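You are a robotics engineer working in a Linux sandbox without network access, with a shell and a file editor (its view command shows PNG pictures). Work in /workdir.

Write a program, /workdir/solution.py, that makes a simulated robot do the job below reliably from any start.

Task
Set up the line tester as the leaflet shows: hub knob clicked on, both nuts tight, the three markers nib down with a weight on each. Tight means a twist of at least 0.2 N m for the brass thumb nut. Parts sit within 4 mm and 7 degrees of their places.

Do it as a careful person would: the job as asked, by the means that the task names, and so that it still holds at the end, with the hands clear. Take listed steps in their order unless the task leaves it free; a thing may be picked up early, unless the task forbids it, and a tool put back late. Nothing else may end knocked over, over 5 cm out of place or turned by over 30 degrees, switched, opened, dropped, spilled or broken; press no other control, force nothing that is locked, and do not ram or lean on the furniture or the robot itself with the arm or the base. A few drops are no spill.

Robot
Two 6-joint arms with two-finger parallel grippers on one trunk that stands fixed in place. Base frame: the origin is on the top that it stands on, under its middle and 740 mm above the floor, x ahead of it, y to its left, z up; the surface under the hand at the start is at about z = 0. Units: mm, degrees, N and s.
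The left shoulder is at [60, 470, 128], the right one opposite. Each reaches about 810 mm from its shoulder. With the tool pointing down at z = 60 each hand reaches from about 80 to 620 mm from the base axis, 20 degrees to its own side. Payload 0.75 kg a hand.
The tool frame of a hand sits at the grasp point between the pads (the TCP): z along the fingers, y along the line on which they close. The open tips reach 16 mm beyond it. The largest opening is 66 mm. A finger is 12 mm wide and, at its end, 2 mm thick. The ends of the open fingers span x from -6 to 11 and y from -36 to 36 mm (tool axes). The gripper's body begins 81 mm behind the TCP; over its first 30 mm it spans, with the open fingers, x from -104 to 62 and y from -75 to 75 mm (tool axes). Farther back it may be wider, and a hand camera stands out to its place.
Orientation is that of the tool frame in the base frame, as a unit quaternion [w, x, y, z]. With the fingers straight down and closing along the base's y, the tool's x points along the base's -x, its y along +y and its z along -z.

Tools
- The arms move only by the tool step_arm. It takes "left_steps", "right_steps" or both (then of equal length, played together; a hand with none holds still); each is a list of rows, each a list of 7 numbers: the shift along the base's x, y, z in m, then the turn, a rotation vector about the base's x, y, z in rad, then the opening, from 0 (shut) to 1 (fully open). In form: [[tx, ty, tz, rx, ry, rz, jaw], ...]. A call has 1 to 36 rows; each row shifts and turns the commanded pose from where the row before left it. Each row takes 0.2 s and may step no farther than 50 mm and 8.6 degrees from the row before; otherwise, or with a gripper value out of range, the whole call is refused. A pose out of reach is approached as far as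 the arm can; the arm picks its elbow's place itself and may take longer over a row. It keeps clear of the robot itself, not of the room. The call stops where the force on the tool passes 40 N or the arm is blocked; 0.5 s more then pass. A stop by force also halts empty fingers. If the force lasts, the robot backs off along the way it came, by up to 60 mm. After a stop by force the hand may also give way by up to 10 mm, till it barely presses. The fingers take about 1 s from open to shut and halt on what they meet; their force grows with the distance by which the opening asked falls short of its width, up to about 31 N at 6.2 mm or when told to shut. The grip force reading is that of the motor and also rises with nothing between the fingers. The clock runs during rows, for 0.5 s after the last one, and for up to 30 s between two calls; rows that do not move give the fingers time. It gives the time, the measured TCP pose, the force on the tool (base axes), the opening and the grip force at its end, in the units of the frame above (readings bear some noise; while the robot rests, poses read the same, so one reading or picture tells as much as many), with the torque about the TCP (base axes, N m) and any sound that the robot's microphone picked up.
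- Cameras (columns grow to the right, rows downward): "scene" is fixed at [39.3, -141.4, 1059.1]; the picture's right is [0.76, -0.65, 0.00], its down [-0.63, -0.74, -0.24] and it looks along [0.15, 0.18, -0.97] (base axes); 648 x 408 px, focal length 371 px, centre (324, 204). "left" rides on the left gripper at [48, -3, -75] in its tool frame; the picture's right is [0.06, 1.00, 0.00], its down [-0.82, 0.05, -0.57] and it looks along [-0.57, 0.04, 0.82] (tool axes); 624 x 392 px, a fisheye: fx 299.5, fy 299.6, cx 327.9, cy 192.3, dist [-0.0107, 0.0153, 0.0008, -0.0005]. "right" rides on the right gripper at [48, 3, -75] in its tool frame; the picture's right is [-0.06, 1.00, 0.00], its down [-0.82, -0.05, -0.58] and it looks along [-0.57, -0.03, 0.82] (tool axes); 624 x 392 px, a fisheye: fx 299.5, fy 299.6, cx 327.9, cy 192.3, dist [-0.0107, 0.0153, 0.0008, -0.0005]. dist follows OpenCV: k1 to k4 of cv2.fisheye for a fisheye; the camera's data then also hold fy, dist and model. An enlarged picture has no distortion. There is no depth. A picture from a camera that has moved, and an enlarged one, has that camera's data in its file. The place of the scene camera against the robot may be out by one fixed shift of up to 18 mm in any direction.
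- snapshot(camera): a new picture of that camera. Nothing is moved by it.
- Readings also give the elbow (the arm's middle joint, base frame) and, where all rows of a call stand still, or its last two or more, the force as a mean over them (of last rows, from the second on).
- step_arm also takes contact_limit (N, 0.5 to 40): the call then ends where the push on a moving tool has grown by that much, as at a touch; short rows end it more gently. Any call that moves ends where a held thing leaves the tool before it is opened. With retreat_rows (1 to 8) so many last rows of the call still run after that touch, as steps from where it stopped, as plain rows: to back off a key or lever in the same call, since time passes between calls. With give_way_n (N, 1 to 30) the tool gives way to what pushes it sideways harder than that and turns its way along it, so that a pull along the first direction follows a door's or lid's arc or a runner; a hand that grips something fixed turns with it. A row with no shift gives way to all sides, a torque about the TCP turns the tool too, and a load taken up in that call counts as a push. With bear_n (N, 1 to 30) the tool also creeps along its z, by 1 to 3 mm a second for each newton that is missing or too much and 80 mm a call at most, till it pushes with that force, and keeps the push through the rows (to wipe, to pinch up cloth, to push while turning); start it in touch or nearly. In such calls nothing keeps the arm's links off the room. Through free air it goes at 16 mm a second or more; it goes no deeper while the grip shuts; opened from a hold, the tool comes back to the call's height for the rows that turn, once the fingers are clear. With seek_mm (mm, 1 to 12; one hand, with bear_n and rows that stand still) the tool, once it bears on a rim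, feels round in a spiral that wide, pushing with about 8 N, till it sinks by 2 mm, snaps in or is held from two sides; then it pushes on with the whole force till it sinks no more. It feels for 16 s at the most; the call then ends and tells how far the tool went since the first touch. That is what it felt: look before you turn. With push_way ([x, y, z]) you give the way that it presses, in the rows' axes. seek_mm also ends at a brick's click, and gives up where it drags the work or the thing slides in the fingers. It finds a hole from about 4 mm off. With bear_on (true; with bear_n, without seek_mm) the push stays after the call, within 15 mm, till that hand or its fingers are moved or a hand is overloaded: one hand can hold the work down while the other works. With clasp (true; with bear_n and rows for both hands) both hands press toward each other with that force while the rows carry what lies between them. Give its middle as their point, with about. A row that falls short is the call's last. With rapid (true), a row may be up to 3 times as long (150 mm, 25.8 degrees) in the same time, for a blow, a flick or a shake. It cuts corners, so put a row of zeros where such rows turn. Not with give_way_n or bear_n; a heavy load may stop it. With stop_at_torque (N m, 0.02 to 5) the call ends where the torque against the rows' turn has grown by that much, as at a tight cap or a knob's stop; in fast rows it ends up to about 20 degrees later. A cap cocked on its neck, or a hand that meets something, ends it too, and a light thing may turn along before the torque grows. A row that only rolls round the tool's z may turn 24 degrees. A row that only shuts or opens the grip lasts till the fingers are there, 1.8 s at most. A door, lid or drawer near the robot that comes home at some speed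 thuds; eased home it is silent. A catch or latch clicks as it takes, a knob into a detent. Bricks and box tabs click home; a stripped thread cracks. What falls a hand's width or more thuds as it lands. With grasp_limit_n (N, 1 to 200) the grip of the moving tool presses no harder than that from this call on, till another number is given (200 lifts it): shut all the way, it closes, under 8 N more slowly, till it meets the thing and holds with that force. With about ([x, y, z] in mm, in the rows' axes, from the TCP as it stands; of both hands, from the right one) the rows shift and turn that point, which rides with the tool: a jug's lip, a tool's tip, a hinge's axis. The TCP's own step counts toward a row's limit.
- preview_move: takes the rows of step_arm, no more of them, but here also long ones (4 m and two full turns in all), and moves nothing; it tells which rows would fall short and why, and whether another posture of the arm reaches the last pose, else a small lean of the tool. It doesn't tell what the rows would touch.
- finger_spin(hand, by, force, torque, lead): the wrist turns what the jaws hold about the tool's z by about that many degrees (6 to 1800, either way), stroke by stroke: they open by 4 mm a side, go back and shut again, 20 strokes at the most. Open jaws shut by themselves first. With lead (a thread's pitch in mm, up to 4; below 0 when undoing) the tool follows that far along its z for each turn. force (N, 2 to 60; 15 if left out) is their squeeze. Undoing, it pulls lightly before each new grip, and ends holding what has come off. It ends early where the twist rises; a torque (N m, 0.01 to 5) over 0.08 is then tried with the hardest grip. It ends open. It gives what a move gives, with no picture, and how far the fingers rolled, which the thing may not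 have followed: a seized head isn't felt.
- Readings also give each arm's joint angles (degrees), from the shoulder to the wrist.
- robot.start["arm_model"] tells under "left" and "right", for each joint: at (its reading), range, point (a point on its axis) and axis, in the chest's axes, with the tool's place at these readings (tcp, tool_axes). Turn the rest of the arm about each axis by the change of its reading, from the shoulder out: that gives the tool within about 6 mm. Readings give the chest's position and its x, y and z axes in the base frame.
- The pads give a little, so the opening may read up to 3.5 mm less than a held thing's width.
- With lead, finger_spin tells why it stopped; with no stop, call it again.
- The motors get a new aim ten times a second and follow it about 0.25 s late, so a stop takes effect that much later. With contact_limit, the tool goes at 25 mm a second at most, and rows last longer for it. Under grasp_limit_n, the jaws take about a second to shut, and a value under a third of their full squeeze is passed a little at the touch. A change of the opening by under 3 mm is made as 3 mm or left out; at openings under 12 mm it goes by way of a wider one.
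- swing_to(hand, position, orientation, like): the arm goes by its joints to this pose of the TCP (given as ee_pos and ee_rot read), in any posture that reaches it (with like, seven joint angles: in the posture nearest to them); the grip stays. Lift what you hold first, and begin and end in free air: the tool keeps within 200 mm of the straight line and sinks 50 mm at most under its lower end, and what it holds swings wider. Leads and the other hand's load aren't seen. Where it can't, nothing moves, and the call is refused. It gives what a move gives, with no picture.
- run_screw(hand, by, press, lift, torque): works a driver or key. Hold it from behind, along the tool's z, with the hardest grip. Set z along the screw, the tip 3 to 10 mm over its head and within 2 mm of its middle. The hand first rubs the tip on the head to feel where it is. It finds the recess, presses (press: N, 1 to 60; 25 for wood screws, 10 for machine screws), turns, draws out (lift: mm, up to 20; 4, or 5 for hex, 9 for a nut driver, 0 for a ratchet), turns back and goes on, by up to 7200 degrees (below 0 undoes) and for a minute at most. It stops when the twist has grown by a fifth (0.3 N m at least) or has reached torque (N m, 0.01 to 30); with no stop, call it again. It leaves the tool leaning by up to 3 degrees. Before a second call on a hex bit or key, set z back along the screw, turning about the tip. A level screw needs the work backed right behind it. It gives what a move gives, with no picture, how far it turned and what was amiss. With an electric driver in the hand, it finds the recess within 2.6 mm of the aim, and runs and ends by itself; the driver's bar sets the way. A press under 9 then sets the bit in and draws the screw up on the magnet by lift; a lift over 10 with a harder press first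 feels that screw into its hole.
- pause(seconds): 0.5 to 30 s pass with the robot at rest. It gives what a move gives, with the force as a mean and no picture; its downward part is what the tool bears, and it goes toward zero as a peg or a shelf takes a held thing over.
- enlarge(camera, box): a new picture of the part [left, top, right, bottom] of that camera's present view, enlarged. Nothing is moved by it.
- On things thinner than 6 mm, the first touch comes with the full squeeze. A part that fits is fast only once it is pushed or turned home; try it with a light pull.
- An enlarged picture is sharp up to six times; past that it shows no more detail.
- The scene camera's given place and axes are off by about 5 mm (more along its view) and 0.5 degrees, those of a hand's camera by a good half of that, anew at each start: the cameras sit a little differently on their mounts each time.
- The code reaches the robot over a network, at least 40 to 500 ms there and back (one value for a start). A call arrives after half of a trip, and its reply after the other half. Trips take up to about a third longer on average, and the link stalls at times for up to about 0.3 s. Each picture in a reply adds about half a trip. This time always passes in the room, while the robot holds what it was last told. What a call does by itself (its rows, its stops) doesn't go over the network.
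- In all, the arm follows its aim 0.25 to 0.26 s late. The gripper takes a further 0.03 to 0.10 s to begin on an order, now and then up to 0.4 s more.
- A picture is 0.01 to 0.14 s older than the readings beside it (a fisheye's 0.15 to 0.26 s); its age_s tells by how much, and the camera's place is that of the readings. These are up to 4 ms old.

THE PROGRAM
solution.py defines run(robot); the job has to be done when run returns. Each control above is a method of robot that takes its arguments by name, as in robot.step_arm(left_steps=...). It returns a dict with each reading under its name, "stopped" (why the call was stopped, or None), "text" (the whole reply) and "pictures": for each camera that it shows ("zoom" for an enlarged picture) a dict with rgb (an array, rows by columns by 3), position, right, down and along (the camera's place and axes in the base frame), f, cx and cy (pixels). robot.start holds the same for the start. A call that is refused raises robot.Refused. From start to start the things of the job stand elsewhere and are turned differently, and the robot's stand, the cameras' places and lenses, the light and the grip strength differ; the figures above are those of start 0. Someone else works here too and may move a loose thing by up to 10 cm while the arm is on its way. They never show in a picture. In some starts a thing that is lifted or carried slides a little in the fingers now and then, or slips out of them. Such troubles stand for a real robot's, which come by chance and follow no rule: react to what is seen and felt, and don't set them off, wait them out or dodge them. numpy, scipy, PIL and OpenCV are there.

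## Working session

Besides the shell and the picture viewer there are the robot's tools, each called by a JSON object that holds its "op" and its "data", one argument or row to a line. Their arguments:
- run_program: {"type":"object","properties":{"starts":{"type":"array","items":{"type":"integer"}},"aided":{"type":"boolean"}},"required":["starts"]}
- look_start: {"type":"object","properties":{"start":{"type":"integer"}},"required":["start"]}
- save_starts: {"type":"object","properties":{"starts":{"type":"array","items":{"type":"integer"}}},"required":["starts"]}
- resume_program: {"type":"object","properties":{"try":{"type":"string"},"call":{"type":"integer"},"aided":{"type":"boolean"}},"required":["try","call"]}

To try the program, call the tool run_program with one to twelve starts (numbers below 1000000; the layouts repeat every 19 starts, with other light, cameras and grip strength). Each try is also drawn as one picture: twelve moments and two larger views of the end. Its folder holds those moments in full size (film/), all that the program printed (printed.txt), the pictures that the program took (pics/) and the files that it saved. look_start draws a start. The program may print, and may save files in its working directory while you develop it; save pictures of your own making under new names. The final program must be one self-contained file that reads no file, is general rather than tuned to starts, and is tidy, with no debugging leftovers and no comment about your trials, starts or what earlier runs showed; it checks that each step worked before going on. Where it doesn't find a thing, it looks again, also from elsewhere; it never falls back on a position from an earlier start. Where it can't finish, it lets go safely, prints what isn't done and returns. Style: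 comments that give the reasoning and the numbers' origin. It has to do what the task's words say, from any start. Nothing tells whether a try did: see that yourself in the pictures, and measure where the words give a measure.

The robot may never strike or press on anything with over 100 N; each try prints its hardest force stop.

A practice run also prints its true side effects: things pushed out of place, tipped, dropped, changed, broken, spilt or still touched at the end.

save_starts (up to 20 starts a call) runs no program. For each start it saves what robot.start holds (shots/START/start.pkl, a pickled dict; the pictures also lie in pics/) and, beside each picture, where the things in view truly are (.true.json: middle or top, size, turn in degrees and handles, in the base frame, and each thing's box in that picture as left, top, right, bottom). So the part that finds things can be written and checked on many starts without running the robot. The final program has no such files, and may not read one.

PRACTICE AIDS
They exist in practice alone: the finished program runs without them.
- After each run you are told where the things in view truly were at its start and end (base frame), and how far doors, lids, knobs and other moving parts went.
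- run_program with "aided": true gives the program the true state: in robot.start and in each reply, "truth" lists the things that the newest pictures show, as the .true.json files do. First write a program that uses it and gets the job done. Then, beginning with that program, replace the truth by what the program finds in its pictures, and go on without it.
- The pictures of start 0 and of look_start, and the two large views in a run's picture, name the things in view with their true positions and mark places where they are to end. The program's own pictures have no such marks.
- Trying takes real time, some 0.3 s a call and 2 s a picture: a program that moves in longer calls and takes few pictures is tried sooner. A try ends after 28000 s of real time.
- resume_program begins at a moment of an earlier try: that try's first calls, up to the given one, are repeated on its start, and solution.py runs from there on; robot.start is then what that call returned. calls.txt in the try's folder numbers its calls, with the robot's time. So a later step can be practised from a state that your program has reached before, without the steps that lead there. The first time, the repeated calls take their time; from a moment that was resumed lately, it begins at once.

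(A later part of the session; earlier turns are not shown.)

View /workdir/tmp/m1.png

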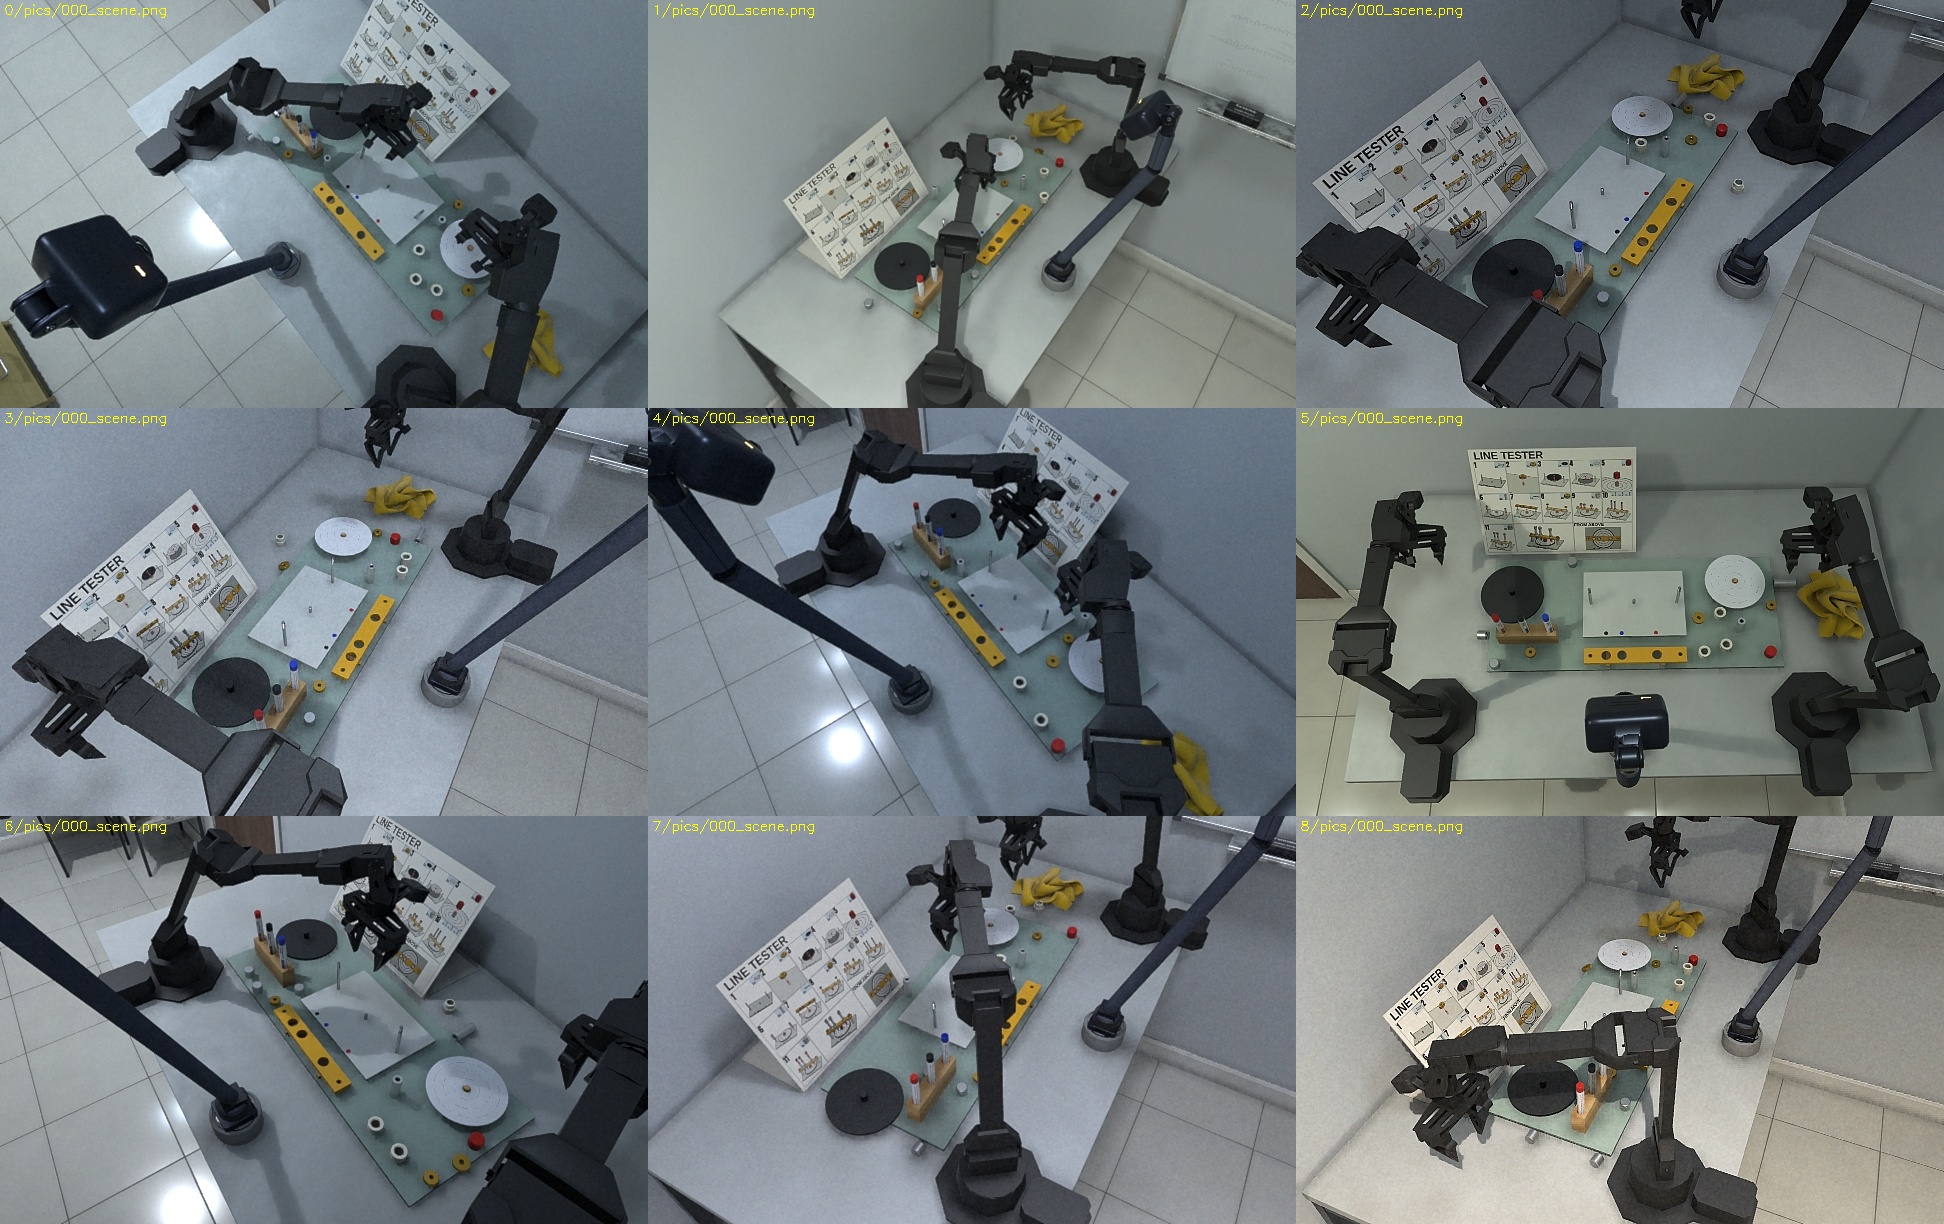

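View /workdir/tmp/m2.png

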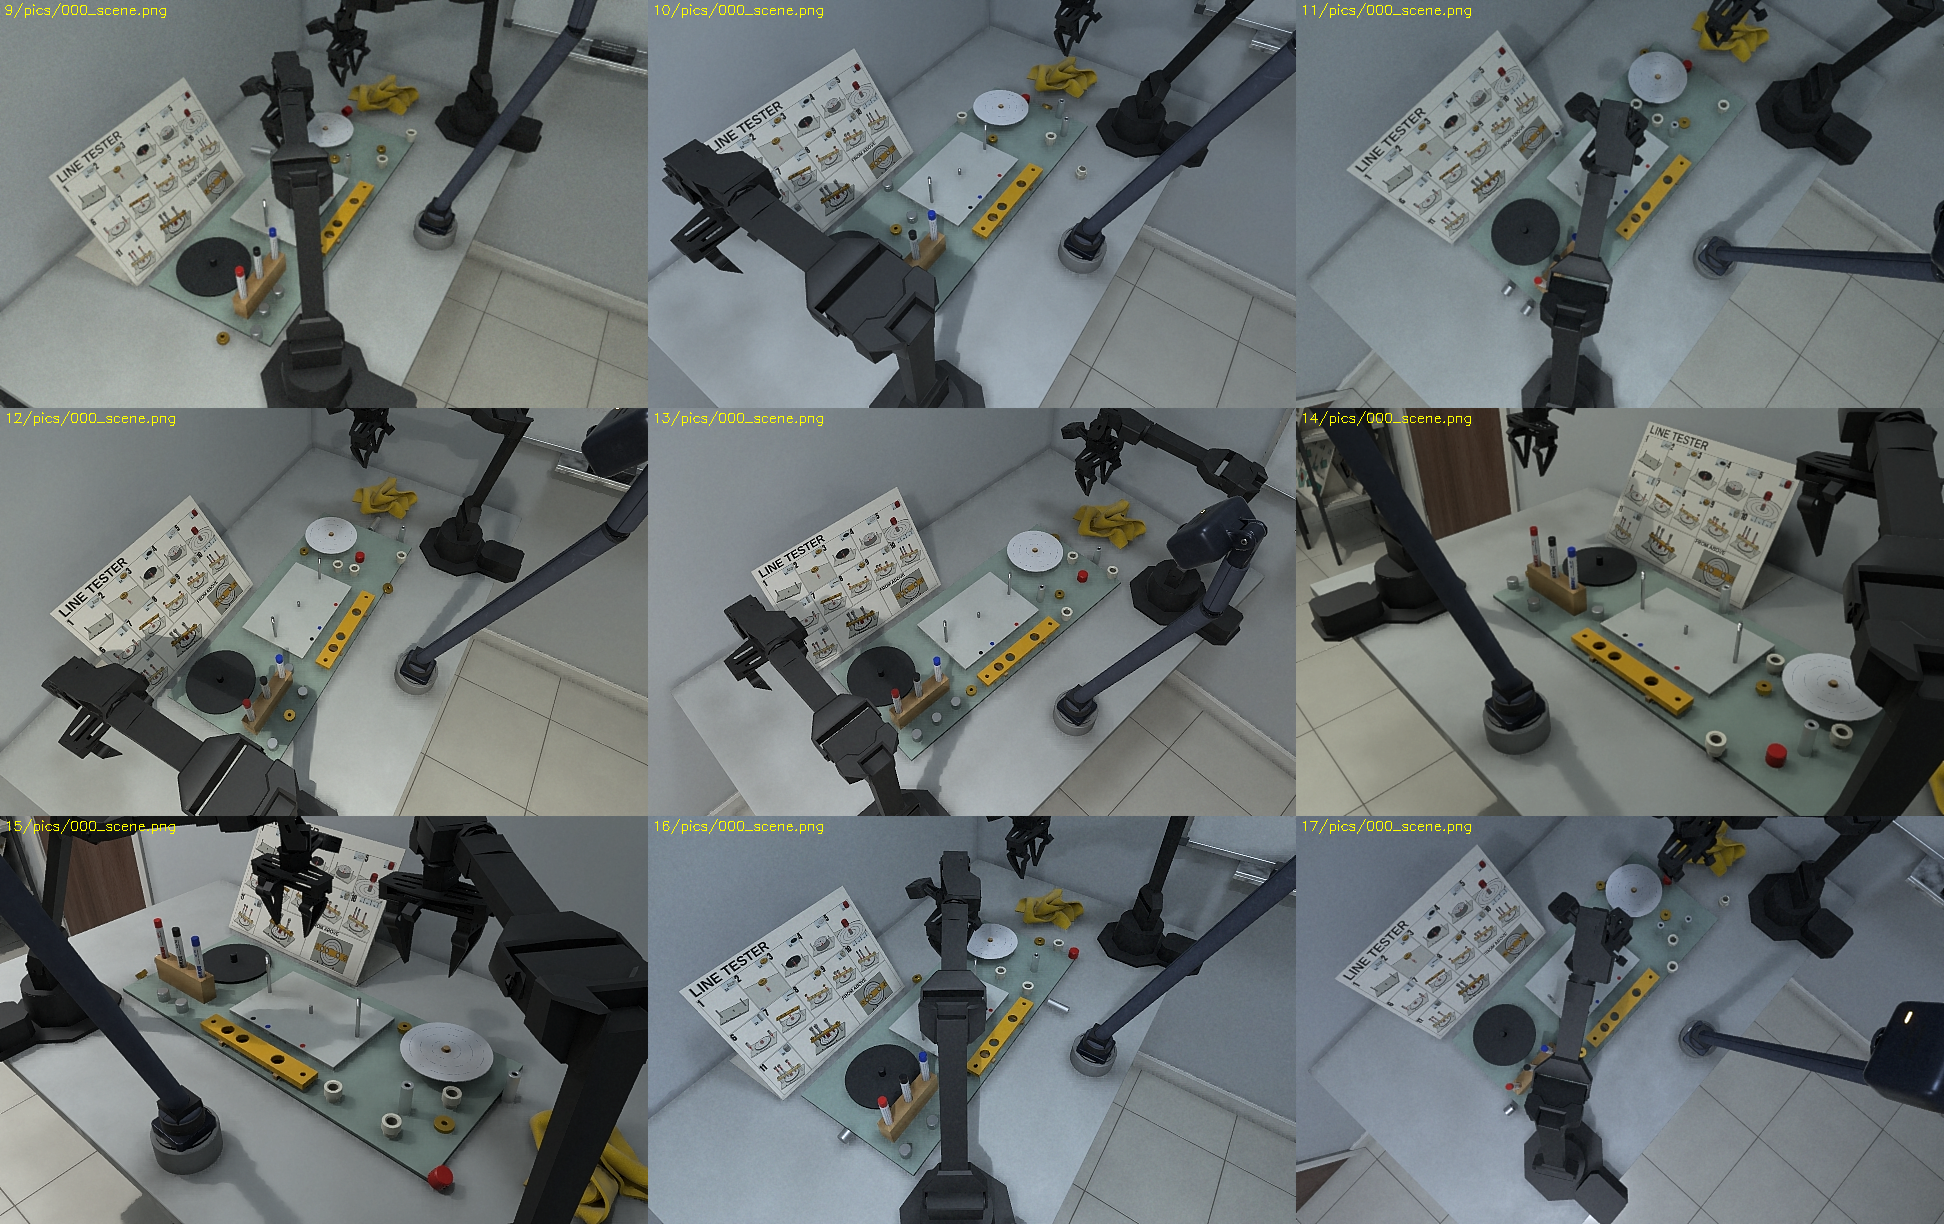

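```bash
cd /workdir; python3 - <<'E'
import json,glob,pickle
from collections import defaultdict
A=defaultdict(list)
for s in range(19):
    th={}
    for f in glob.glob(f'shots/{s}/pics/*.true.json'):
        for t in json.load(open(f))['things']:
            th[(t['name'],tuple(t.get('centre',t.get('top',[]))))]=t
    for k in sorted(th):
        t=th[k]; A[k[0]].append((s,t))
    d=pickle.load(open(f'shots/{s}/start.pkl','rb'))
    p=d['pictures']['scene']
    print(s,d['left_ee_pos'],d['right_ee_pos'],p['position'],p['along'],p['f'],p['rgb'].shape,d['pictures']['left']['f'],d['pictures']['left']['rgb'].shape,d['pictures']['left'].get('model'),d['chest position'],d['arm_model']['left']['point'][0], d['left_grip_width'])
for n in A:
    print(n, A[n][0][1]['size'], A[n][0][1].keys())
    for s,t in A[n]: print('  ',s,t['centre'],t['yaw'],t['tilt'],t['foot_top_z'], end=';')
    print()
E
cat > solution.py <<'E'
def run(robot):
    robot.enlarge(camera='scene', box=[165,30,345,150])
    for y in (35,72,105):
        for x in (168,225,275):
            robot.enlarge(camera='scene', box=[x,y,x+72,y+46])
    for y in (140,200):
        for x in (170,270,370,430):
            robot.enlarge(camera='scene', box=[x,y,x+108,y+68])
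E
```

```text
0 [350.3, 41.7, 220.1] [316.1, -273.7, 298.6] [  39.3 -141.4 1059.1] [ 0.1525  0.1803 -0.9717] 370.7 (408, 648, 3) 299.5 (392, 624, 3) fisheye [0.1, 0.1, 128.0] [60.0, 470.0, -48.0] 66.1
1 [286.6, 24.0, 220.4] [379.5, -337.6, 222.3] [-328.1  881.1 1437.8] [ 0.3763 -0.5197 -0.767 ] 560.5 (408, 648, 3) 299.5 (392, 624, 3) fisheye [0.0, 0.2, 128.0] [60.0, 470.0, -48.0] 66.0
2 [394.9, 470.7, 202.4] [277.7, -313.0, 332.8] [-71.4 581.4 885. ] [ 0.329  -0.5445 -0.7715] 495.2 (408, 648, 3) 299.5 (392, 624, 3) fisheye [0.1, -0.1, 127.8] [60.0, 470.0, -48.0] 66.0
3 [396.2, 469.6, 256.2] [351.7, -386.9, 261.0] [-17.7 563.8 901.4] [ 0.299  -0.5528 -0.7778] 453.0 (408, 648, 3) 299.5 (392, 624, 3) fisheye [-0.3, 0.1, 127.9] [60.0, 470.0, -48.0] 65.9
4 [341.2, 84.6, 220.5] [312.0, -165.2, 251.3] [ -96.7 -386.1  931.5] [ 0.3089  0.4546 -0.8354] 417.7 (408, 648, 3) 299.5 (392, 624, 3) fisheye [-0.0, 0.1, 127.9] [60.0, 470.0, -48.0] 65.9
5 [395.1, 470.5, 203.3] [288.8, -384.3, 340.4] [-268.    14.  1388.9] [ 0.4022 -0.0085 -0.9155] 560.5 (408, 648, 3) 299.5 (392, 624, 3) fisheye [0.1, -0.0, 128.0] [60.0, 470.0, -48.0] 66.0
6 [346.3, 65.6, 220.4] [426.4, -374.4, 241.8] [ -89.1 -454.1  833.5] [ 0.3429  0.5442 -0.7657] 453.1 (408, 648, 3) 299.5 (392, 624, 3) fisheye [-0.0, 0.2, 128.2] [60.0, 470.0, -48.0] 66.0
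7 [330.1, 123.8, 270.4] [313.0, -162.3, 282.9] [-135.7  926.3 1062.6] [ 0.3231 -0.5849 -0.744 ] 560.5 (408, 648, 3) 299.5 (392, 624, 3) fisheye [-0.1, -0.1, 128.0] [60.0, 470.0, -48.0] 66.0
8 [379.0, 642.6, 207.3] [319.3, -269.5, 282.2] [-101.1 1088.5 1052.6] [ 0.2789 -0.6822 -0.6759] 560.5 (408, 648, 3) 299.5 (392, 624, 3) fisheye [-0.1, 0.1, 128.1] [60.0, 470.0, -48.0] 66.0
9 [339.9, 91.4, 220.3] [354.4, -219.2, 221.9] [-211.6  924.9 1010.4] [ 0.3476 -0.6318 -0.6928] 560.5 (408, 648, 3) 299.5 (392, 624, 3) fisheye [0.0, -0.2, 128.1] [60.0, 470.0, -48.0] 66.0
10 [395.8, 469.7, 250.8] [258.5, -368.2, 256.2] [-110.6  585.1  852.3] [ 0.3716 -0.5243 -0.7661] 440.1 (408, 648, 3) 299.5 (392, 624, 3) fisheye [-0.2, -0.0, 128.0] [60.0, 470.0, -48.0] 66.0
11 [287.5, 18.3, 220.3] [275.0, -315.7, 317.9] [  82.9  275.9 1033.9] [ 0.1821 -0.2207 -0.9582] 416.0 (408, 648, 3) 299.5 (392, 624, 3) fisheye [-0.1, -0.2, 127.9] [60.0, 470.0, -48.0] 65.9
12 [394.9, 469.8, 203.1] [329.9, -348.9, 311.0] [-31.7 510.7 938. ] [ 0.2874 -0.5054 -0.8136] 406.8 (408, 648, 3) 299.5 (392, 624, 3) fisheye [0.1, -0.0, 128.0] [60.0, 470.0, -48.0] 66.0
13 [396.0, 470.4, 258.6] [330.0, -415.4, 263.3] [-290.9  586.1 1222.6] [ 0.4348 -0.4123 -0.8006] 560.5 (408, 648, 3) 299.5 (392, 624, 3) fisheye [0.0, -0.1, 128.0] [60.0, 470.0, -48.0] 65.9
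14 [394.9, 469.5, 202.8] [275.4, -314.5, 341.7] [-313.5 -552.7  663.6] [ 0.5626  0.5977 -0.5711] 560.5 (408, 648, 3) 299.5 (392, 624, 3) fisheye [0.0, -0.0, 127.9] [60.0, 470.0, -48.0] 66.0
15 [338.7, 98.3, 220.7] [289.0, -202.8, 280.5] [-286.1 -504.5  653.3] [ 0.6172  0.5128 -0.5967] 533.3 (408, 648, 3) 299.5 (392, 624, 3) fisheye [0.1, 0.1, 127.9] [60.0, 470.0, -48.0] 66.0
16 [348.0, 56.6, 220.7] [338.0, -245.3, 272.6] [-69.  611.  828.4] [ 0.3558 -0.5269 -0.7719] 409.8 (408, 648, 3) 299.5 (392, 624, 3) fisheye [0.0, 0.0, 127.9] [60.0, 470.0, -48.0] 65.9
17 [281.9, 56.8, 272.7] [286.4, -206.7, 293.3] [  77.   225.8 1066.8] [ 0.1049 -0.1188 -0.9874] 385.5 (408, 648, 3) 299.5 (392, 624, 3) fisheye [-0.1, -0.0, 128.1] [60.0, 470.0, -48.0] 66.0
18 [345.3, 68.5, 220.4] [380.6, -343.6, 272.1] [-301.1  679.7 1116.1] [ 0.47   -0.4765 -0.743 ] 560.5 (408, 648, 3) 299.5 (392, 624, 3) fisheye [-0.1, -0.0, 128.0] [60.0, 470.0, -48.0] 66.0
bearing ring [32.0, 32.0, 8.0] dict_keys(['name', 'centre', 'size', 'yaw', 'tilt', 'foot_top_z', 'box'])
   0 [334.0, -381.0, 13.0] -11.0 0 [9.0, 17.0];   1 [320.0, -419.0, 10.0] -15.0 23 [-2.0, 21.0];   2 [268.0, -309.0, 13.0] 71.0 0 [9.0, 17.0];   3 [508.0, -143.0, 10.0] -84.0 22 [-1.0, 20.0];   4 [324.0, -126.0, 13.0] 124.0 0 [9.0, 17.0];   5 [315.0, -200.0, 13.0] 172.0 0 [9.0, 17.0];   6 [307.0, -301.0, 13.0] -11.0 0 [9.0, 17.0];   8 [503.0, -127.0, 11.0] -85.0 31 [-1.0, 24.0];   9 [338.0, -123.0, 13.0] -131.0 0 [9.0, 17.0];   10 [315.0, -414.0, 11.0] 74.0 31 [-2.0, 24.0];   11 [276.0, -249.0, 13.0] 41.0 0 [9.0, 17.0];   12 [174.0, -217.0, 11.0] -69.0 29 [-3.0, 25.0];   13 [420.0, -399.0, 13.0] 133.0 0 [9.0, 17.0];   14 [390.0, -406.0, 13.0] 100.0 0 [9.0, 17.0];   15 [279.0, -275.0, 13.0] -90.0 0 [9.0, 17.0];   16 [299.0, -307.0, 13.0] 37.0 0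 [9.0, 17.0];   17 [299.0, -215.0, 13.0] 22.0 0 [9.0, 17.0];   18 [306.0, -302.0, 13.0] -72.0 0 [9.0, 17.0];
black sample marker [16.0, 16.0, 138.0] dict_keys(['name', 'centre', 'size', 'yaw', 'tilt', 'foot_top_z', 'box'])
   0 [268.0, 245.0, 82.0] -90.0 179 [13.0, 151.0];   1 [268.0, 245.0, 82.0] -90.0 179 [13.0, 151.0];   2 [268.0, 245.0, 82.0] -90.0 179 [13.0, 151.0];   3 [268.0, 245.0, 82.0] -90.0 179 [13.0, 151.0];   4 [268.0, 345.0, 82.0] -90.0 179 [13.0, 151.0];   5 [268.0, 245.0, 82.0] -90.0 179 [13.0, 151.0];   6 [268.0, 345.0, 82.0] -90.0 179 [13.0, 151.0];   8 [268.0, 345.0, 82.0] -90.0 179 [13.0, 151.0];   9 [268.0, 345.0, 82.0] -90.0 179 [13.0, 151.0];   10 [268.0, 245.0, 82.0] -90.0 179 [13.0, 151.0];   11 [268.0, 245.0, 82.0] -90.0 179 [13.0, 151.0];   12 [268.0, 245.0, 82.0] -90.0 179 [13.0, 151.0];   13 [268.0, 245.0, 82.0] -90.0 179 [13.0, 151.0];   14 [268.0, 245.0, 82.0] -90.0 179 [13.0, 151.0];   15 [268.0, 345.0, 82.0] -90.0 179 [13.0, 151.0];   16 [268.0, 345.0, 82.0] -90.0 179 [13.0, 151.0];   17 [268.0, 345.0, 82.0] -90.0 179 [13.0, 151.0];   18 [268.0, 345.0, 82.0] -90.0 179 [13.0, 151.0];
black turntable [170.0, 170.0, 30.0] dict_keys(['name', 'centre', 'size', 'yaw', 'tilt', 'foot_top_z', 'box'])
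   0 [401.0, 240.0, 24.0] -90.0 0 [9.0, 39.0];   1 [401.0, 240.0, 24.0] -90.0 0 [9.0, 39.0];   2 [401.0, 240.0, 24.0] -90.0 0 [9.0, 39.0];   3 [401.0, 240.0, 24.0] -90.0 0 [9.0, 39.0];   4 [398.0, 427.0, 24.0] 169.0 0 [9.0, 39.0];   5 [395.0, 296.0, 24.0] 90.0 0 [9.0, 39.0];   6 [397.0, 398.0, 24.0] 81.0 0 [9.0, 39.0];   8 [401.0, 340.0, 24.0] -90.0 0 [9.0, 39.0];   9 [401.0, 340.0, 24.0] -90.0 0 [9.0, 39.0];   10 [412.0, 326.0, 24.0] -180.0 0 [9.0, 39.0];   11 [401.0, 240.0, 24.0] -90.0 0 [9.0, 39.0];   12 [407.0, 255.0, 24.0] 171.0 0 [9.0, 39.0];   13 [398.0, 265.0, 24.0] -173.0 0 [9.0, 39.0];   14 [419.0, 279.0, 24.0] 176.0 0 [9.0, 39.0];   15 [401.0, 340.0, 24.0] -90.0 0 [9.0, 39.0];   16 [378.0, 312.0, 24.0] -178.0 0 [9.0, 39.0];   17 [401.0, 340.0, 24.0] -90.0 0 [9.0, 39.0];   18 [401.0, 340.0, 24.0] -90.0 0 [9.0, 39.0];
blue sample marker [16.0, 16.0, 138.0] dict_keys(['name', 'centre', 'size', 'yaw', 'tilt', 'foot_top_z', 'box'])
   0 [268.0, 186.0, 82.0] -90.0 179 [13.0, 151.0];   1 [268.0, 186.0, 82.0] -90.0 179 [13.0, 151.0];   2 [268.0, 185.0, 82.0] -90.0 179 [13.0, 151.0];   3 [268.0, 185.0, 82.0] -90.0 179 [13.0, 151.0];   4 [268.0, 286.0, 82.0] -90.0 179 [13.0, 151.0];   5 [268.0, 186.0, 82.0] -90.0 179 [13.0, 151.0];   6 [268.0, 285.0, 82.0] -90.0 179 [13.0, 151.0];   8 [268.0, 286.0, 82.0] -90.0 179 [13.0, 151.0];   9 [268.0, 286.0, 82.0] -90.0 179 [13.0, 151.0];   10 [268.0, 186.0, 82.0] -90.0 179 [13.0, 151.0];   11 [268.0, 185.0, 82.0] -90.0 179 [13.0, 151.0];   12 [268.0, 186.0, 82.0] -90.0 179 [13.0, 151.0];   13 [268.0, 185.0, 82.0] -90.0 179 [13.0, 151.0];   14 [268.0, 185.0, 82.0] -90.0 179 [13.0, 151.0];   15 [268.0, 286.0, 82.0] -90.0 179 [13.0, 151.0];   16 [268.0, 286.0, 82.0] -90.0 179 [13.0, 151.0];   17 [268.0, 286.0, 82.0] -90.0 179 [13.0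, 151.0];   18 [268.0, 286.0, 82.0] -90.0 179 [13.0, 151.0];
guide bush [30.0, 30.0, 28.0] dict_keys(['name', 'centre', 'size', 'yaw', 'tilt', 'foot_top_z', 'box'])
   0 [242.0, -267.0, 23.0] -123.0 0 [9.0, 37.0];   0 [265.0, -323.0, 23.0] 3.0 0 [9.0, 37.0];   0 [302.0, -216.0, 23.0] 174.0 0 [9.0, 37.0];   1 [187.0, -228.0, 23.0] -15.0 0 [9.0, 37.0];   1 [244.0, -323.0, 23.0] -161.0 0 [9.0, 37.0];   1 [418.0, -397.0, 23.0] 171.0 0 [9.0, 37.0];   2 [103.0, -222.0, 14.0] -95.0 180 [0.0, 28.0];   2 [257.0, -390.0, 23.0] 84.0 0 [9.0, 37.0];   2 [362.0, -213.0, 23.0] 3.0 0 [9.0, 37.0];   3 [214.0, -262.0, 23.0] -90.0 0 [9.0, 37.0];   3 [224.0, -313.0, 23.0] -63.0 0 [9.0, 37.0];   3 [570.0, -222.0, 14.0] 78.0 180 [0.0, 28.0];   4 [199.0, -226.0, 23.0] 124.0 0 [9.0, 37.0];   4 [216.0, -130.0, 23.0] 22.0 0 [9.0, 37.0];   4 [300.0, -380.0, 14.0] 124.0 180 [0.0, 28.0];   5 [214.0, -205.0, 23.0] -90.0 0 [9.0, 37.0];   5 [232.0, -262.0, 23.0] 26.0 0 [9.0, 37.0];   5 [321.0, -254.0, 23.0] -161.0 0 [9.0, 37.0];   6 [214.0, -162.0, 23.0] -90.0 0 [9.0, 37.0];   6 [217.0, -229.0, 23.0] 11.0 0 [9.0, 37.0];   6 [553.0, -1.0, 14.0] 76.0 180 [0.0, 28.0];   8 [216.0, -222.0, 23.0] -77.0 0 [9.0, 37.0];   8 [216.0, -140.0, 23.0] 71.0 0 [9.0, 37.0];   8 [344.0, -361.0, 14.0] -106.0 180 [0.0, 28.0];   9 [190.0, -307.0, 23.0] 50.0 0 [9.0, 37.0];   9 [214.0, -162.0, 23.0] -90.0 0 [9.0, 37.0];   9 [476.0, -118.0, 23.0] -56.0 0 [9.0, 37.0];   10 [109.0, -223.0, 14.0] 71.0 180 [0.0, 28.0];   10 [232.0, -278.0, 23.0] -112.0 0 [9.0, 37.0];   10 [482.0, -209.0, 23.0] 172.0 0 [9.0, 37.0];   11 [222.0, -347.0, 23.0] -24.0 0 [9.0, 37.0];   11 [333.0, -202.0, 23.0] 24.0 0 [9.0, 37.0];   11 [404.0, -201.0, 23.0] -92.0 0 [9.0, 37.0];   12 [187.0, -334.0, 23.0] -83.0 0 [9.0, 37.0];   12 [285.0, -218.0, 23.0] 3.0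 0 [9.0, 37.0];   12 [334.0, -207.0, 23.0] 89.0 0 [9.0, 37.0];   13 [203.0, -202.0, 23.0] 61.0 0 [9.0, 37.0];   13 [211.0, -405.0, 23.0] -179.0 0 [9.0, 37.0];   13 [324.0, -367.0, 23.0] -25.0 0 [9.0, 37.0];   14 [183.0, -241.0, 23.0] -30.0 0 [9.0, 37.0];   14 [330.0, -360.0, 23.0] -171.0 0 [9.0, 37.0];   14 [400.0, -198.0, 23.0] -154.0 0 [9.0, 37.0];   15 [214.0, -219.0, 23.0] -90.0 0 [9.0, 37.0];   15 [214.0, -105.0, 23.0] -90.0 0 [9.0, 37.0];   15 [326.0, -259.0, 23.0] 174.0 0 [9.0, 37.0];   16 [230.0, -102.0, 23.0] -154.0 0 [9.0, 37.0];   16 [239.0, -306.0, 23.0] 38.0 0 [9.0, 37.0];   16 [320.0, -112.0, 23.0] 88.0 0 [9.0, 37.0];   17 [183.0, -105.0, 23.0] -13.0 0 [9.0, 37.0];   17 [200.0, -360.0, 14.0] 46.0 180 [0.0, 28.0];   17 [232.0, -165.0, 23.0] -148.0 0 [9.0, 37.0];   18 [202.0, -114.0, 23.0] -141.0 0 [9.0, 37.0];   18 [248.0, -222.0, 23.0] -106.0 0 [9.0, 37.0];   18 [345.0, -104.0, 23.0] 10.0 0 [9.0, 37.0];
red hub knob [28.0, 28.0, 24.0] dict_keys(['name', 'centre', 'size', 'yaw', 'tilt', 'foot_top_z'])
   0 [224.0, -372.0, 21.0] -117.0 0 [9.0, 33.0];   1 [227.0, -401.0, 21.0] 144.0 0 [9.0, 33.0];   2 [214.0, -375.0, 21.0] -90.0 0 [9.0, 33.0];   3 [283.0, -379.0, 21.0] 146.0 0 [9.0, 33.0];   4 [196.0, -288.0, 21.0] -122.0 0 [9.0, 33.0];   5 [214.0, -375.0, 21.0] -90.0 0 [9.0, 33.0];   6 [356.0, -287.0, 21.0] 3.0 0 [9.0, 33.0];   8 [214.0, -275.0, 21.0] -90.0 0 [9.0, 33.0];   9 [412.0, -341.0, 14.0] -12.0 90 [-3.0, 30.0];   10 [381.0, -393.0, 21.0] 142.0 0 [9.0, 33.0];   11 [374.0, -390.0, 21.0] -7.0 0 [9.0, 33.0];   12 [296.0, -277.0, 21.0] 162.0 0 [9.0, 33.0];   13 [261.0, -338.0, 21.0] 21.0 0 [9.0, 33.0];   14 [233.0, -313.0, 21.0] 127.0 0 [9.0, 33.0];   15 [186.0, -322.0, 17.0] -65.0 25 [-2.0, 35.0];   16 [188.0, -305.0, 21.0] -172.0 0 [9.0, 33.0];   17 [364.0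, -301.0, 21.0] -164.0 0 [9.0, 33.0];   18 [194.0, -323.0, 16.0] -11.0 25 [-1.0, 34.0];
red sample marker [16.0, 16.0, 138.0] dict_keys(['name', 'centre', 'size', 'yaw', 'tilt', 'foot_top_z', 'box'])
   0 [268.0, 305.0, 82.0] -90.0 179 [13.0, 151.0];   1 [268.0, 305.0, 82.0] -90.0 179 [13.0, 151.0];   2 [268.0, 305.0, 82.0] -90.0 179 [13.0, 151.0];   3 [268.0, 305.0, 82.0] -90.0 179 [13.0, 151.0];   4 [268.0, 405.0, 82.0] -90.0 179 [13.0, 151.0];   5 [268.0, 305.0, 82.0] -90.0 179 [13.0, 151.0];   6 [268.0, 405.0, 82.0] -90.0 179 [13.0, 151.0];   8 [268.0, 405.0, 82.0] -90.0 179 [13.0, 151.0];   9 [268.0, 405.0, 82.0] -90.0 179 [13.0, 151.0];   10 [268.0, 305.0, 82.0] -90.0 179 [13.0, 151.0];   11 [268.0, 305.0, 82.0] -90.0 179 [13.0, 151.0];   12 [268.0, 305.0, 82.0] -90.0 179 [13.0, 151.0];   13 [268.0, 305.0, 82.0] -90.0 179 [13.0, 151.0];   14 [268.0, 305.0, 82.0] -90.0 179 [13.0, 151.0];   15 [268.0, 405.0, 82.0] -90.0 179 [13.0, 151.0];   16 [268.0, 405.0, 82.0] -90.0 179 [13.0, 151.0];   17 [268.0, 405.0, 82.0] -90.0 179 [13.0, 151.0];   18 [268.0, 405.0, 82.0] -90.0 179 [13.0, 151.0];
round test card [160.0, 160.0, 2.0] dict_keys(['name', 'centre', 'size', 'yaw', 'tilt', 'foot_top_z', 'box'])
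   0 [409.0, -300.0, 40.0] -90.0 0 [39.0, 41.0];   1 [409.0, -300.0, 40.0] -90.0 0 [39.0, 41.0];   2 [409.0, -300.0, 40.0] -90.0 0 [39.0, 41.0];   3 [409.0, -300.0, 40.0] -90.0 0 [39.0, 41.0];   4 [409.0, -200.0, 40.0] -90.0 0 [39.0, 41.0];   5 [409.0, -300.0, 40.0] -90.0 0 [39.0, 41.0];   6 [409.0, -200.0, 40.0] -90.0 0 [39.0, 41.0];   8 [409.0, -200.0, 40.0] -90.0 0 [39.0, 41.0];   9 [409.0, -200.0, 40.0] -90.0 0 [39.0, 41.0];   10 [409.0, -300.0, 40.0] -90.0 0 [39.0, 41.0];   11 [409.0, -300.0, 40.0] -90.0 0 [39.0, 41.0];   12 [409.0, -300.0, 40.0] -90.0 0 [39.0, 41.0];   13 [409.0, -300.0, 40.0] -90.0 0 [39.0, 41.0];   14 [409.0, -300.0, 40.0] -90.0 0 [39.0, 41.0];   15 [409.0, -200.0, 40.0] -90.0 0 [39.0, 41.0];   16 [409.0, -200.0, 40.0] -90.0 0 [39.0, 41.0];   17 [409.0, -200.0, 40.0] -90.0 0 [39.0, 41.0];   18 [409.0, -200.0, 40.0] -90.0 0 [39.0, 41.0];
spacer sleeve [20.0, 20.0, 58.0] dict_keys(['name', 'centre', 'size', 'yaw', 'tilt', 'foot_top_z', 'box'])
   0 [273.0, 135.0, 38.0] 64.0 0 [9.0, 67.0];   0 [396.0, -194.0, 38.0] -177.0 0 [9.0, 67.0];   1 [273.0, -235.0, 38.0] 14.0 0 [9.0, 67.0];   1 [487.0, -32.0, 38.0] -162.0 0 [9.0, 67.0];   2 [301.0, -228.0, 38.0] -77.0 0 [9.0, 67.0];   2 [371.0, -439.0, 10.0] -2.0 90 [-3.0, 22.0];   3 [230.0, -442.0, 10.0] -175.0 90 [-1.0, 21.0];   3 [279.0, -205.0, 38.0] -90.0 0 [9.0, 67.0];   4 [292.0, 228.0, 38.0] -5.0 0 [9.0, 67.0];   4 [448.0, -91.0, 38.0] 150.0 0 [9.0, 67.0];   5 [282.0, -300.0, 38.0] 73.0 0 [9.0, 67.0];   5 [416.0, -440.0, 10.0] -1.0 90 [-4.0, 24.0];   6 [295.0, -120.0, 38.0] 89.0 0 [9.0, 67.0];   6 [532.0, -76.0, 10.0] 92.0 90 [-3.0, 22.0];   8 [266.0, -256.0, 38.0] -112.0 0 [9.0, 67.0];   8 [336.0, -94.0, 38.0] -175.0 0 [9.0, 67.0];   9 [285.0, -97.0, 38.0] -37.0 0 [9.0, 67.0];   9 [537.0, -61.0, 10.0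] -79.0 90 [-4.0, 24.0];   10 [218.0, -331.0, 38.0] 31.0 0 [9.0, 67.0];   10 [265.0, -393.0, 38.0] -71.0 0 [9.0, 67.0];   11 [281.0, -202.0, 38.0] -76.0 0 [9.0, 67.0];   11 [496.0, 6.0, 38.0] -54.0 0 [9.0, 67.0];   12 [224.0, -423.0, 29.0] -152.0 0 [0.0, 58.0];   12 [325.0, -440.0, 10.0] -1.0 90 [-4.0, 24.0];   13 [280.0, -423.0, 29.0] 79.0 0 [0.0, 58.0];   13 [291.0, -197.0, 38.0] 92.0 0 [9.0, 67.0];   14 [279.0, -333.0, 38.0] -142.0 0 [9.0, 67.0];   14 [484.0, -23.0, 38.0] 5.0 0 [9.0, 67.0];   15 [266.0, -210.0, 38.0] 12.0 0 [9.0, 67.0];   15 [408.0, -323.0, 29.0] 179.0 0 [0.0, 58.0];   16 [137.0, -103.0, 10.0] 88.0 90 [-3.0, 22.0];   16 [255.0, -189.0, 38.0] 1.0 0 [9.0, 67.0];   17 [235.0, -226.0, 38.0] 131.0 0 [9.0, 67.0];   17 [279.0, -162.0, 38.0] -90.0 0 [9.0, 67.0];   18 [407.0, -305.0, 38.0] 79.0 0 [9.0, 67.0];   18 [492.0, 137.0, 38.0] 6.0 0 [9.0, 67.0];
steel weight [25.0, 25.0, 22.0] dict_keys(['name', 'centre', 'size', 'yaw', 'tilt', 'foot_top_z', 'box'])
   0 [151.0, 343.0, 12.0] -88.0 90 [-2.0, 27.0];   0 [203.0, 284.0, 20.0] -105.0 0 [9.0, 31.0];   0 [260.0, 362.0, 13.0] 178.0 90 [0.0, 25.0];   1 [201.0, 144.0, 20.0] -164.0 0 [9.0, 31.0];   1 [213.0, 291.0, 20.0] -134.0 0 [9.0, 31.0];   1 [396.0, 396.0, 11.0] 49.0 0 [0.0, 22.0];   2 [179.0, 368.0, 12.0] -155.0 90 [-5.0, 30.0];   2 [210.0, 198.0, 20.0] -154.0 0 [9.0, 31.0];   2 [245.0, 343.0, 20.0] 123.0 0 [9.0, 31.0];   3 [207.0, 374.0, 12.0] -6.0 90 [-2.0, 27.0];   3 [216.0, 218.0, 20.0] -107.0 0 [9.0, 31.0];   3 [274.0, 346.0, 20.0] 116.0 0 [9.0, 31.0];   4 [199.0, 416.0, 20.0] 77.0 0 [9.0, 31.0];   4 [204.0, 277.0, 20.0] 98.0 0 [9.0, 31.0];   4 [313.0, 270.0, 20.0] 17.0 0 [9.0, 31.0];   5 [194.0, 328.0, 20.0] 135.0 0 [9.0, 31.0];   5 [277.0, 369.0, 12.0] -3.0 90 [-2.0, 27.0];   5 [485.0, 136.0, 20.0] -100.0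 0 [9.0, 31.0];   6 [195.0, 296.0, 20.0] -25.0 0 [9.0, 31.0];   6 [203.0, 356.0, 20.0] 158.0 0 [9.0, 31.0];   6 [278.0, 234.0, 20.0] 1.0 0 [9.0, 31.0];   8 [199.0, 319.0, 20.0] -8.0 0 [9.0, 31.0];   8 [200.0, 477.0, 12.0] 170.0 90 [-2.0, 27.0];   8 [357.0, 476.0, 12.0] 175.0 88 [-6.0, 30.0];   9 [215.0, 444.0, 20.0] 31.0 0 [9.0, 31.0];   9 [231.0, 336.0, 20.0] -71.0 0 [9.0, 31.0];   9 [231.0, 391.0, 20.0] 88.0 0 [9.0, 31.0];   10 [170.0, 358.0, 15.0] 109.0 24 [-2.0, 32.0];   10 [369.0, 147.0, 20.0] -38.0 0 [9.0, 31.0];   10 [483.0, 105.0, 20.0] 179.0 0 [9.0, 31.0];   11 [213.0, 272.0, 20.0] -143.0 0 [9.0, 31.0];   11 [270.0, 377.0, 12.0] -175.0 90 [-2.0, 27.0];   11 [336.0, 373.0, 12.0] -176.0 90 [-2.0, 27.0];   12 [207.0, 322.0, 20.0] -177.0 0 [9.0, 31.0];   12 [214.0, 184.0, 20.0] 82.0 0 [9.0, 31.0];   12 [277.0, 148.0, 20.0] -6.0 0 [9.0, 31.0];   13 [211.0, 185.0, 20.0] -90.0 0 [9.0, 31.0];   13 [211.0, 245.0, 20.0] -90.0 0 [9.0, 31.0];   13 [211.0, 305.0, 20.0] -90.0 0 [9.0, 31.0];   14 [211.0, 245.0, 20.0] -90.0 0 [9.0, 31.0];   14 [227.0, 343.0, 20.0] 155.0 0 [9.0, 31.0];   14 [284.0, 133.0, 20.0] 166.0 0 [9.0, 31.0];   15 [211.0, 285.0, 20.0] -90.0 0 [9.0, 31.0];   15 [211.0, 345.0, 20.0] -90.0 0 [9.0, 31.0];   15 [299.0, 477.0, 13.0] -178.0 90 [-4.0, 29.0];   16 [211.0, 345.0, 20.0] -90.0 0 [9.0, 31.0];   16 [218.0, 424.0, 20.0] 5.0 0 [9.0, 31.0];   16 [345.0, 466.0, 12.0] -178.0 90 [-2.0, 27.0];   17 [197.0, 387.0, 20.0] -109.0 0 [9.0, 31.0];   17 [233.0, 324.0, 20.0] 5.0 0 [9.0, 31.0];   17 [251.0, 474.0, 12.0] 173.0 90 [-5.0, 30.0];   18 [208.0, 311.0, 20.0] 98.0 0 [9.0, 31.0];   18 [256.0, 239.0, 20.0] 65.0 0 [9.0, 31.0];   18 [489.0, 211.0, 20.0] 68.0 0 [9.0, 31.0];
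yellow bridge [260.0, 40.0, 12.0] dict_keys(['name', 'centre', 'size', 'yaw', 'tilt', 'foot_top_z', 'box'])
   0 [209.0, -30.0, 25.0] -90.0 0 [19.0, 31.0];   1 [209.0, -30.0, 25.0] -90.0 0 [19.0, 31.0];   2 [209.0, -30.0, 25.0] -90.0 0 [19.0, 31.0];   3 [209.0, -30.0, 25.0] -90.0 0 [19.0, 31.0];   4 [209.0, 70.0, 25.0] -90.0 0 [19.0, 31.0];   5 [209.0, -30.0, 25.0] -90.0 0 [19.0, 31.0];   6 [209.0, 70.0, 25.0] -90.0 0 [19.0, 31.0];   8 [209.0, 70.0, 25.0] -90.0 0 [19.0, 31.0];   9 [209.0, 70.0, 25.0] -90.0 0 [19.0, 31.0];   10 [209.0, -30.0, 25.0] -90.0 0 [19.0, 31.0];   11 [209.0, -30.0, 25.0] -90.0 0 [19.0, 31.0];   12 [209.0, -30.0, 25.0] -90.0 0 [19.0, 31.0];   13 [209.0, -30.0, 25.0] -90.0 0 [19.0, 31.0];   14 [209.0, -30.0, 25.0] -90.0 0 [19.0, 31.0];   15 [209.0, 70.0, 25.0] -90.0 0 [19.0, 31.0];   16 [209.0, 70.0, 25.0] -90.0 0 [19.0, 31.0];   17 [209.0, 70.0, 25.0] -90.0 0 [19.0, 31.0];   18 [209.0, 70.0, 25.0] -90.0 0 [19.0, 31.0];
```

{"op": "run_program", "data": {
  "starts": [5],
  "aided": true
}}

```text
start 5: the program ran to its end; ended at 11 s after 18 calls; force stops 0; side effects: none; picture: runs/002_start5/film.png
truly, at the start (base frame, mm): bearing ring middle [315.0, -200.0, 13.0], turned 172.0 degrees; black turntable middle [395.0, 296.0, 24.0], turned 90.0 degrees; round test card middle [409.0, -300.0, 40.0], turned -90.0 degrees; spacer sleeve middle [282.0, -300.0, 38.0], turned 73.0 degrees; spacer sleeve middle [416.0, -440.0, 10.0], turned -1.0 degrees; yellow bridge middle [209.0, -30.0, 25.0], turned -90.0 degrees; guide bush middle [214.0, -205.0, 23.0], turned -90.0 degrees; black sample marker middle [268.0, 245.0, 82.0], turned -90.0 degrees; steel weight middle [485.0, 136.0, 20.0], turned -100.0 degrees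; guide bush middle [321.0, -254.0, 23.0], turned -161.0 degrees; blue sample marker middle [268.0, 186.0, 82.0], turned -90.0 degrees; steel weight middle [277.0, 369.0, 12.0], turned -3.0 degrees; guide bush middle [232.0, -262.0, 23.0], turned 26.0 degrees; red sample marker middle [268.0, 305.0, 82.0], turned -90.0 degrees; steel weight middle [194.0, 328.0, 20.0], turned 135.0 degrees; red hub knob middle [214.0, -375.0, 21.0], turned -90.0 degrees
truly, at the end (base frame, mm): bearing ring middle [315.0, -200.0, 13.0], turned 172.0 degrees; black turntable middle [395.0, 296.0, 24.0], turned 90.0 degrees; round test card middle [409.0, -300.0, 40.0], turned -90.0 degrees; spacer sleeve middle [282.0, -300.0, 38.0], turned 73.0 degrees; spacer sleeve middle [416.0, -440.0, 10.0], turned -1.0 degrees; yellow bridge middle [209.0, -30.0, 25.0], turned -90.0 degrees; guide bush middle [214.0, -205.0, 23.0], turned -90.0 degrees; black sample marker middle [268.0, 245.0, 82.0], turned -90.0 degrees; steel weight middle [485.0, 136.0, 20.0], turned -100.0 degrees; guide bush middle [321.0, -254.0, 23.0], turned -161.0 degrees; blue sample marker middle [268.0, 186.0, 82.0], turned -90.0 degrees; steel weight middle [277.0, 369.0, 12.0], turned -3.0 degrees; guide bush middle [232.0, -262.0, 23.0], turned 26.0 degrees; red sample marker middle [268.0, 305.0, 82.0], turned -90.0 degrees; steel weight middle [194.0, 328.0, 20.0], turned 135.0 degrees; red hub knob middle [214.0, -375.0, 21.0], turned -90.0 degrees
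```

```bash
cd /workdir; ls -R runs | head -80; cat runs/002_start5/calls.txt; cat runs/002_start5/pics/001_zoom.json; python3 -c "
import cv2; print(cv2.imread('runs/002_start5/pics/001_zoom.png').shape)"
```

```text
runs:
002_start5

runs/002_start5:
calls.txt
film
film.png
pics
printed.txt
solution.py

runs/002_start5/film:
00_0s.png
01_0s.png
02_5s.png
03_5s.png
04_5s.png
05_5s.png
06_11s.png
07_11s.png
08_11s.png
09_11s.png
10_11s.png
11_11s.png

runs/002_start5/pics:
000_left.json
000_left.png
000_right.json
000_right.png
000_scene.json
000_scene.png
001_zoom.json
001_zoom.png
002_zoom.json
002_zoom.png
003_zoom.json
003_zoom.png
004_zoom.json
004_zoom.png
005_zoom.json
005_zoom.png
006_zoom.json
006_zoom.png
007_zoom.json
007_zoom.png
008_zoom.json
008_zoom.png
009_zoom.json
009_zoom.png
011_zoom.json
011_zoom.png
012_zoom.json
012_zoom.png
013_zoom.json
013_zoom.png
014_zoom.json
014_zoom.png
015_zoom.json
015_zoom.png
016_zoom.json
016_zoom.png
017_zoom.json
017_zoom.png
018_zoom.json
018_zoom.png
019_zoom.json
019_zoom.png
1 0.2 s enlarge
2 0.8 s enlarge
3 1.5 s enlarge
4 2.1 s enlarge
5 2.7 s enlarge
6 3.2 s enlarge
7 3.8 s enlarge
8 4.5 s enlarge
9 5.1 s enlarge
10 5.8 s enlarge
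11 6.3 s enlarge
12 6.9 s enlarge
13 7.5 s enlarge
14 8.2 s enlarge
15 8.8 s enlarge
16 9.4 s enlarge
17 10.0 s enlarge
18 10.6 s enlarge
{"position": [-268.0, 14.0, 1388.9], "right": [-0.0211, -0.9998, 0.0], "down": [-0.9153, 0.0193, -0.4022], "along": [0.4022, -0.0085, -0.9155], "f": 1905.7, "cx": 558.6, "cy": 591.6, "age_s": 0.031}(408, 648, 3)
```

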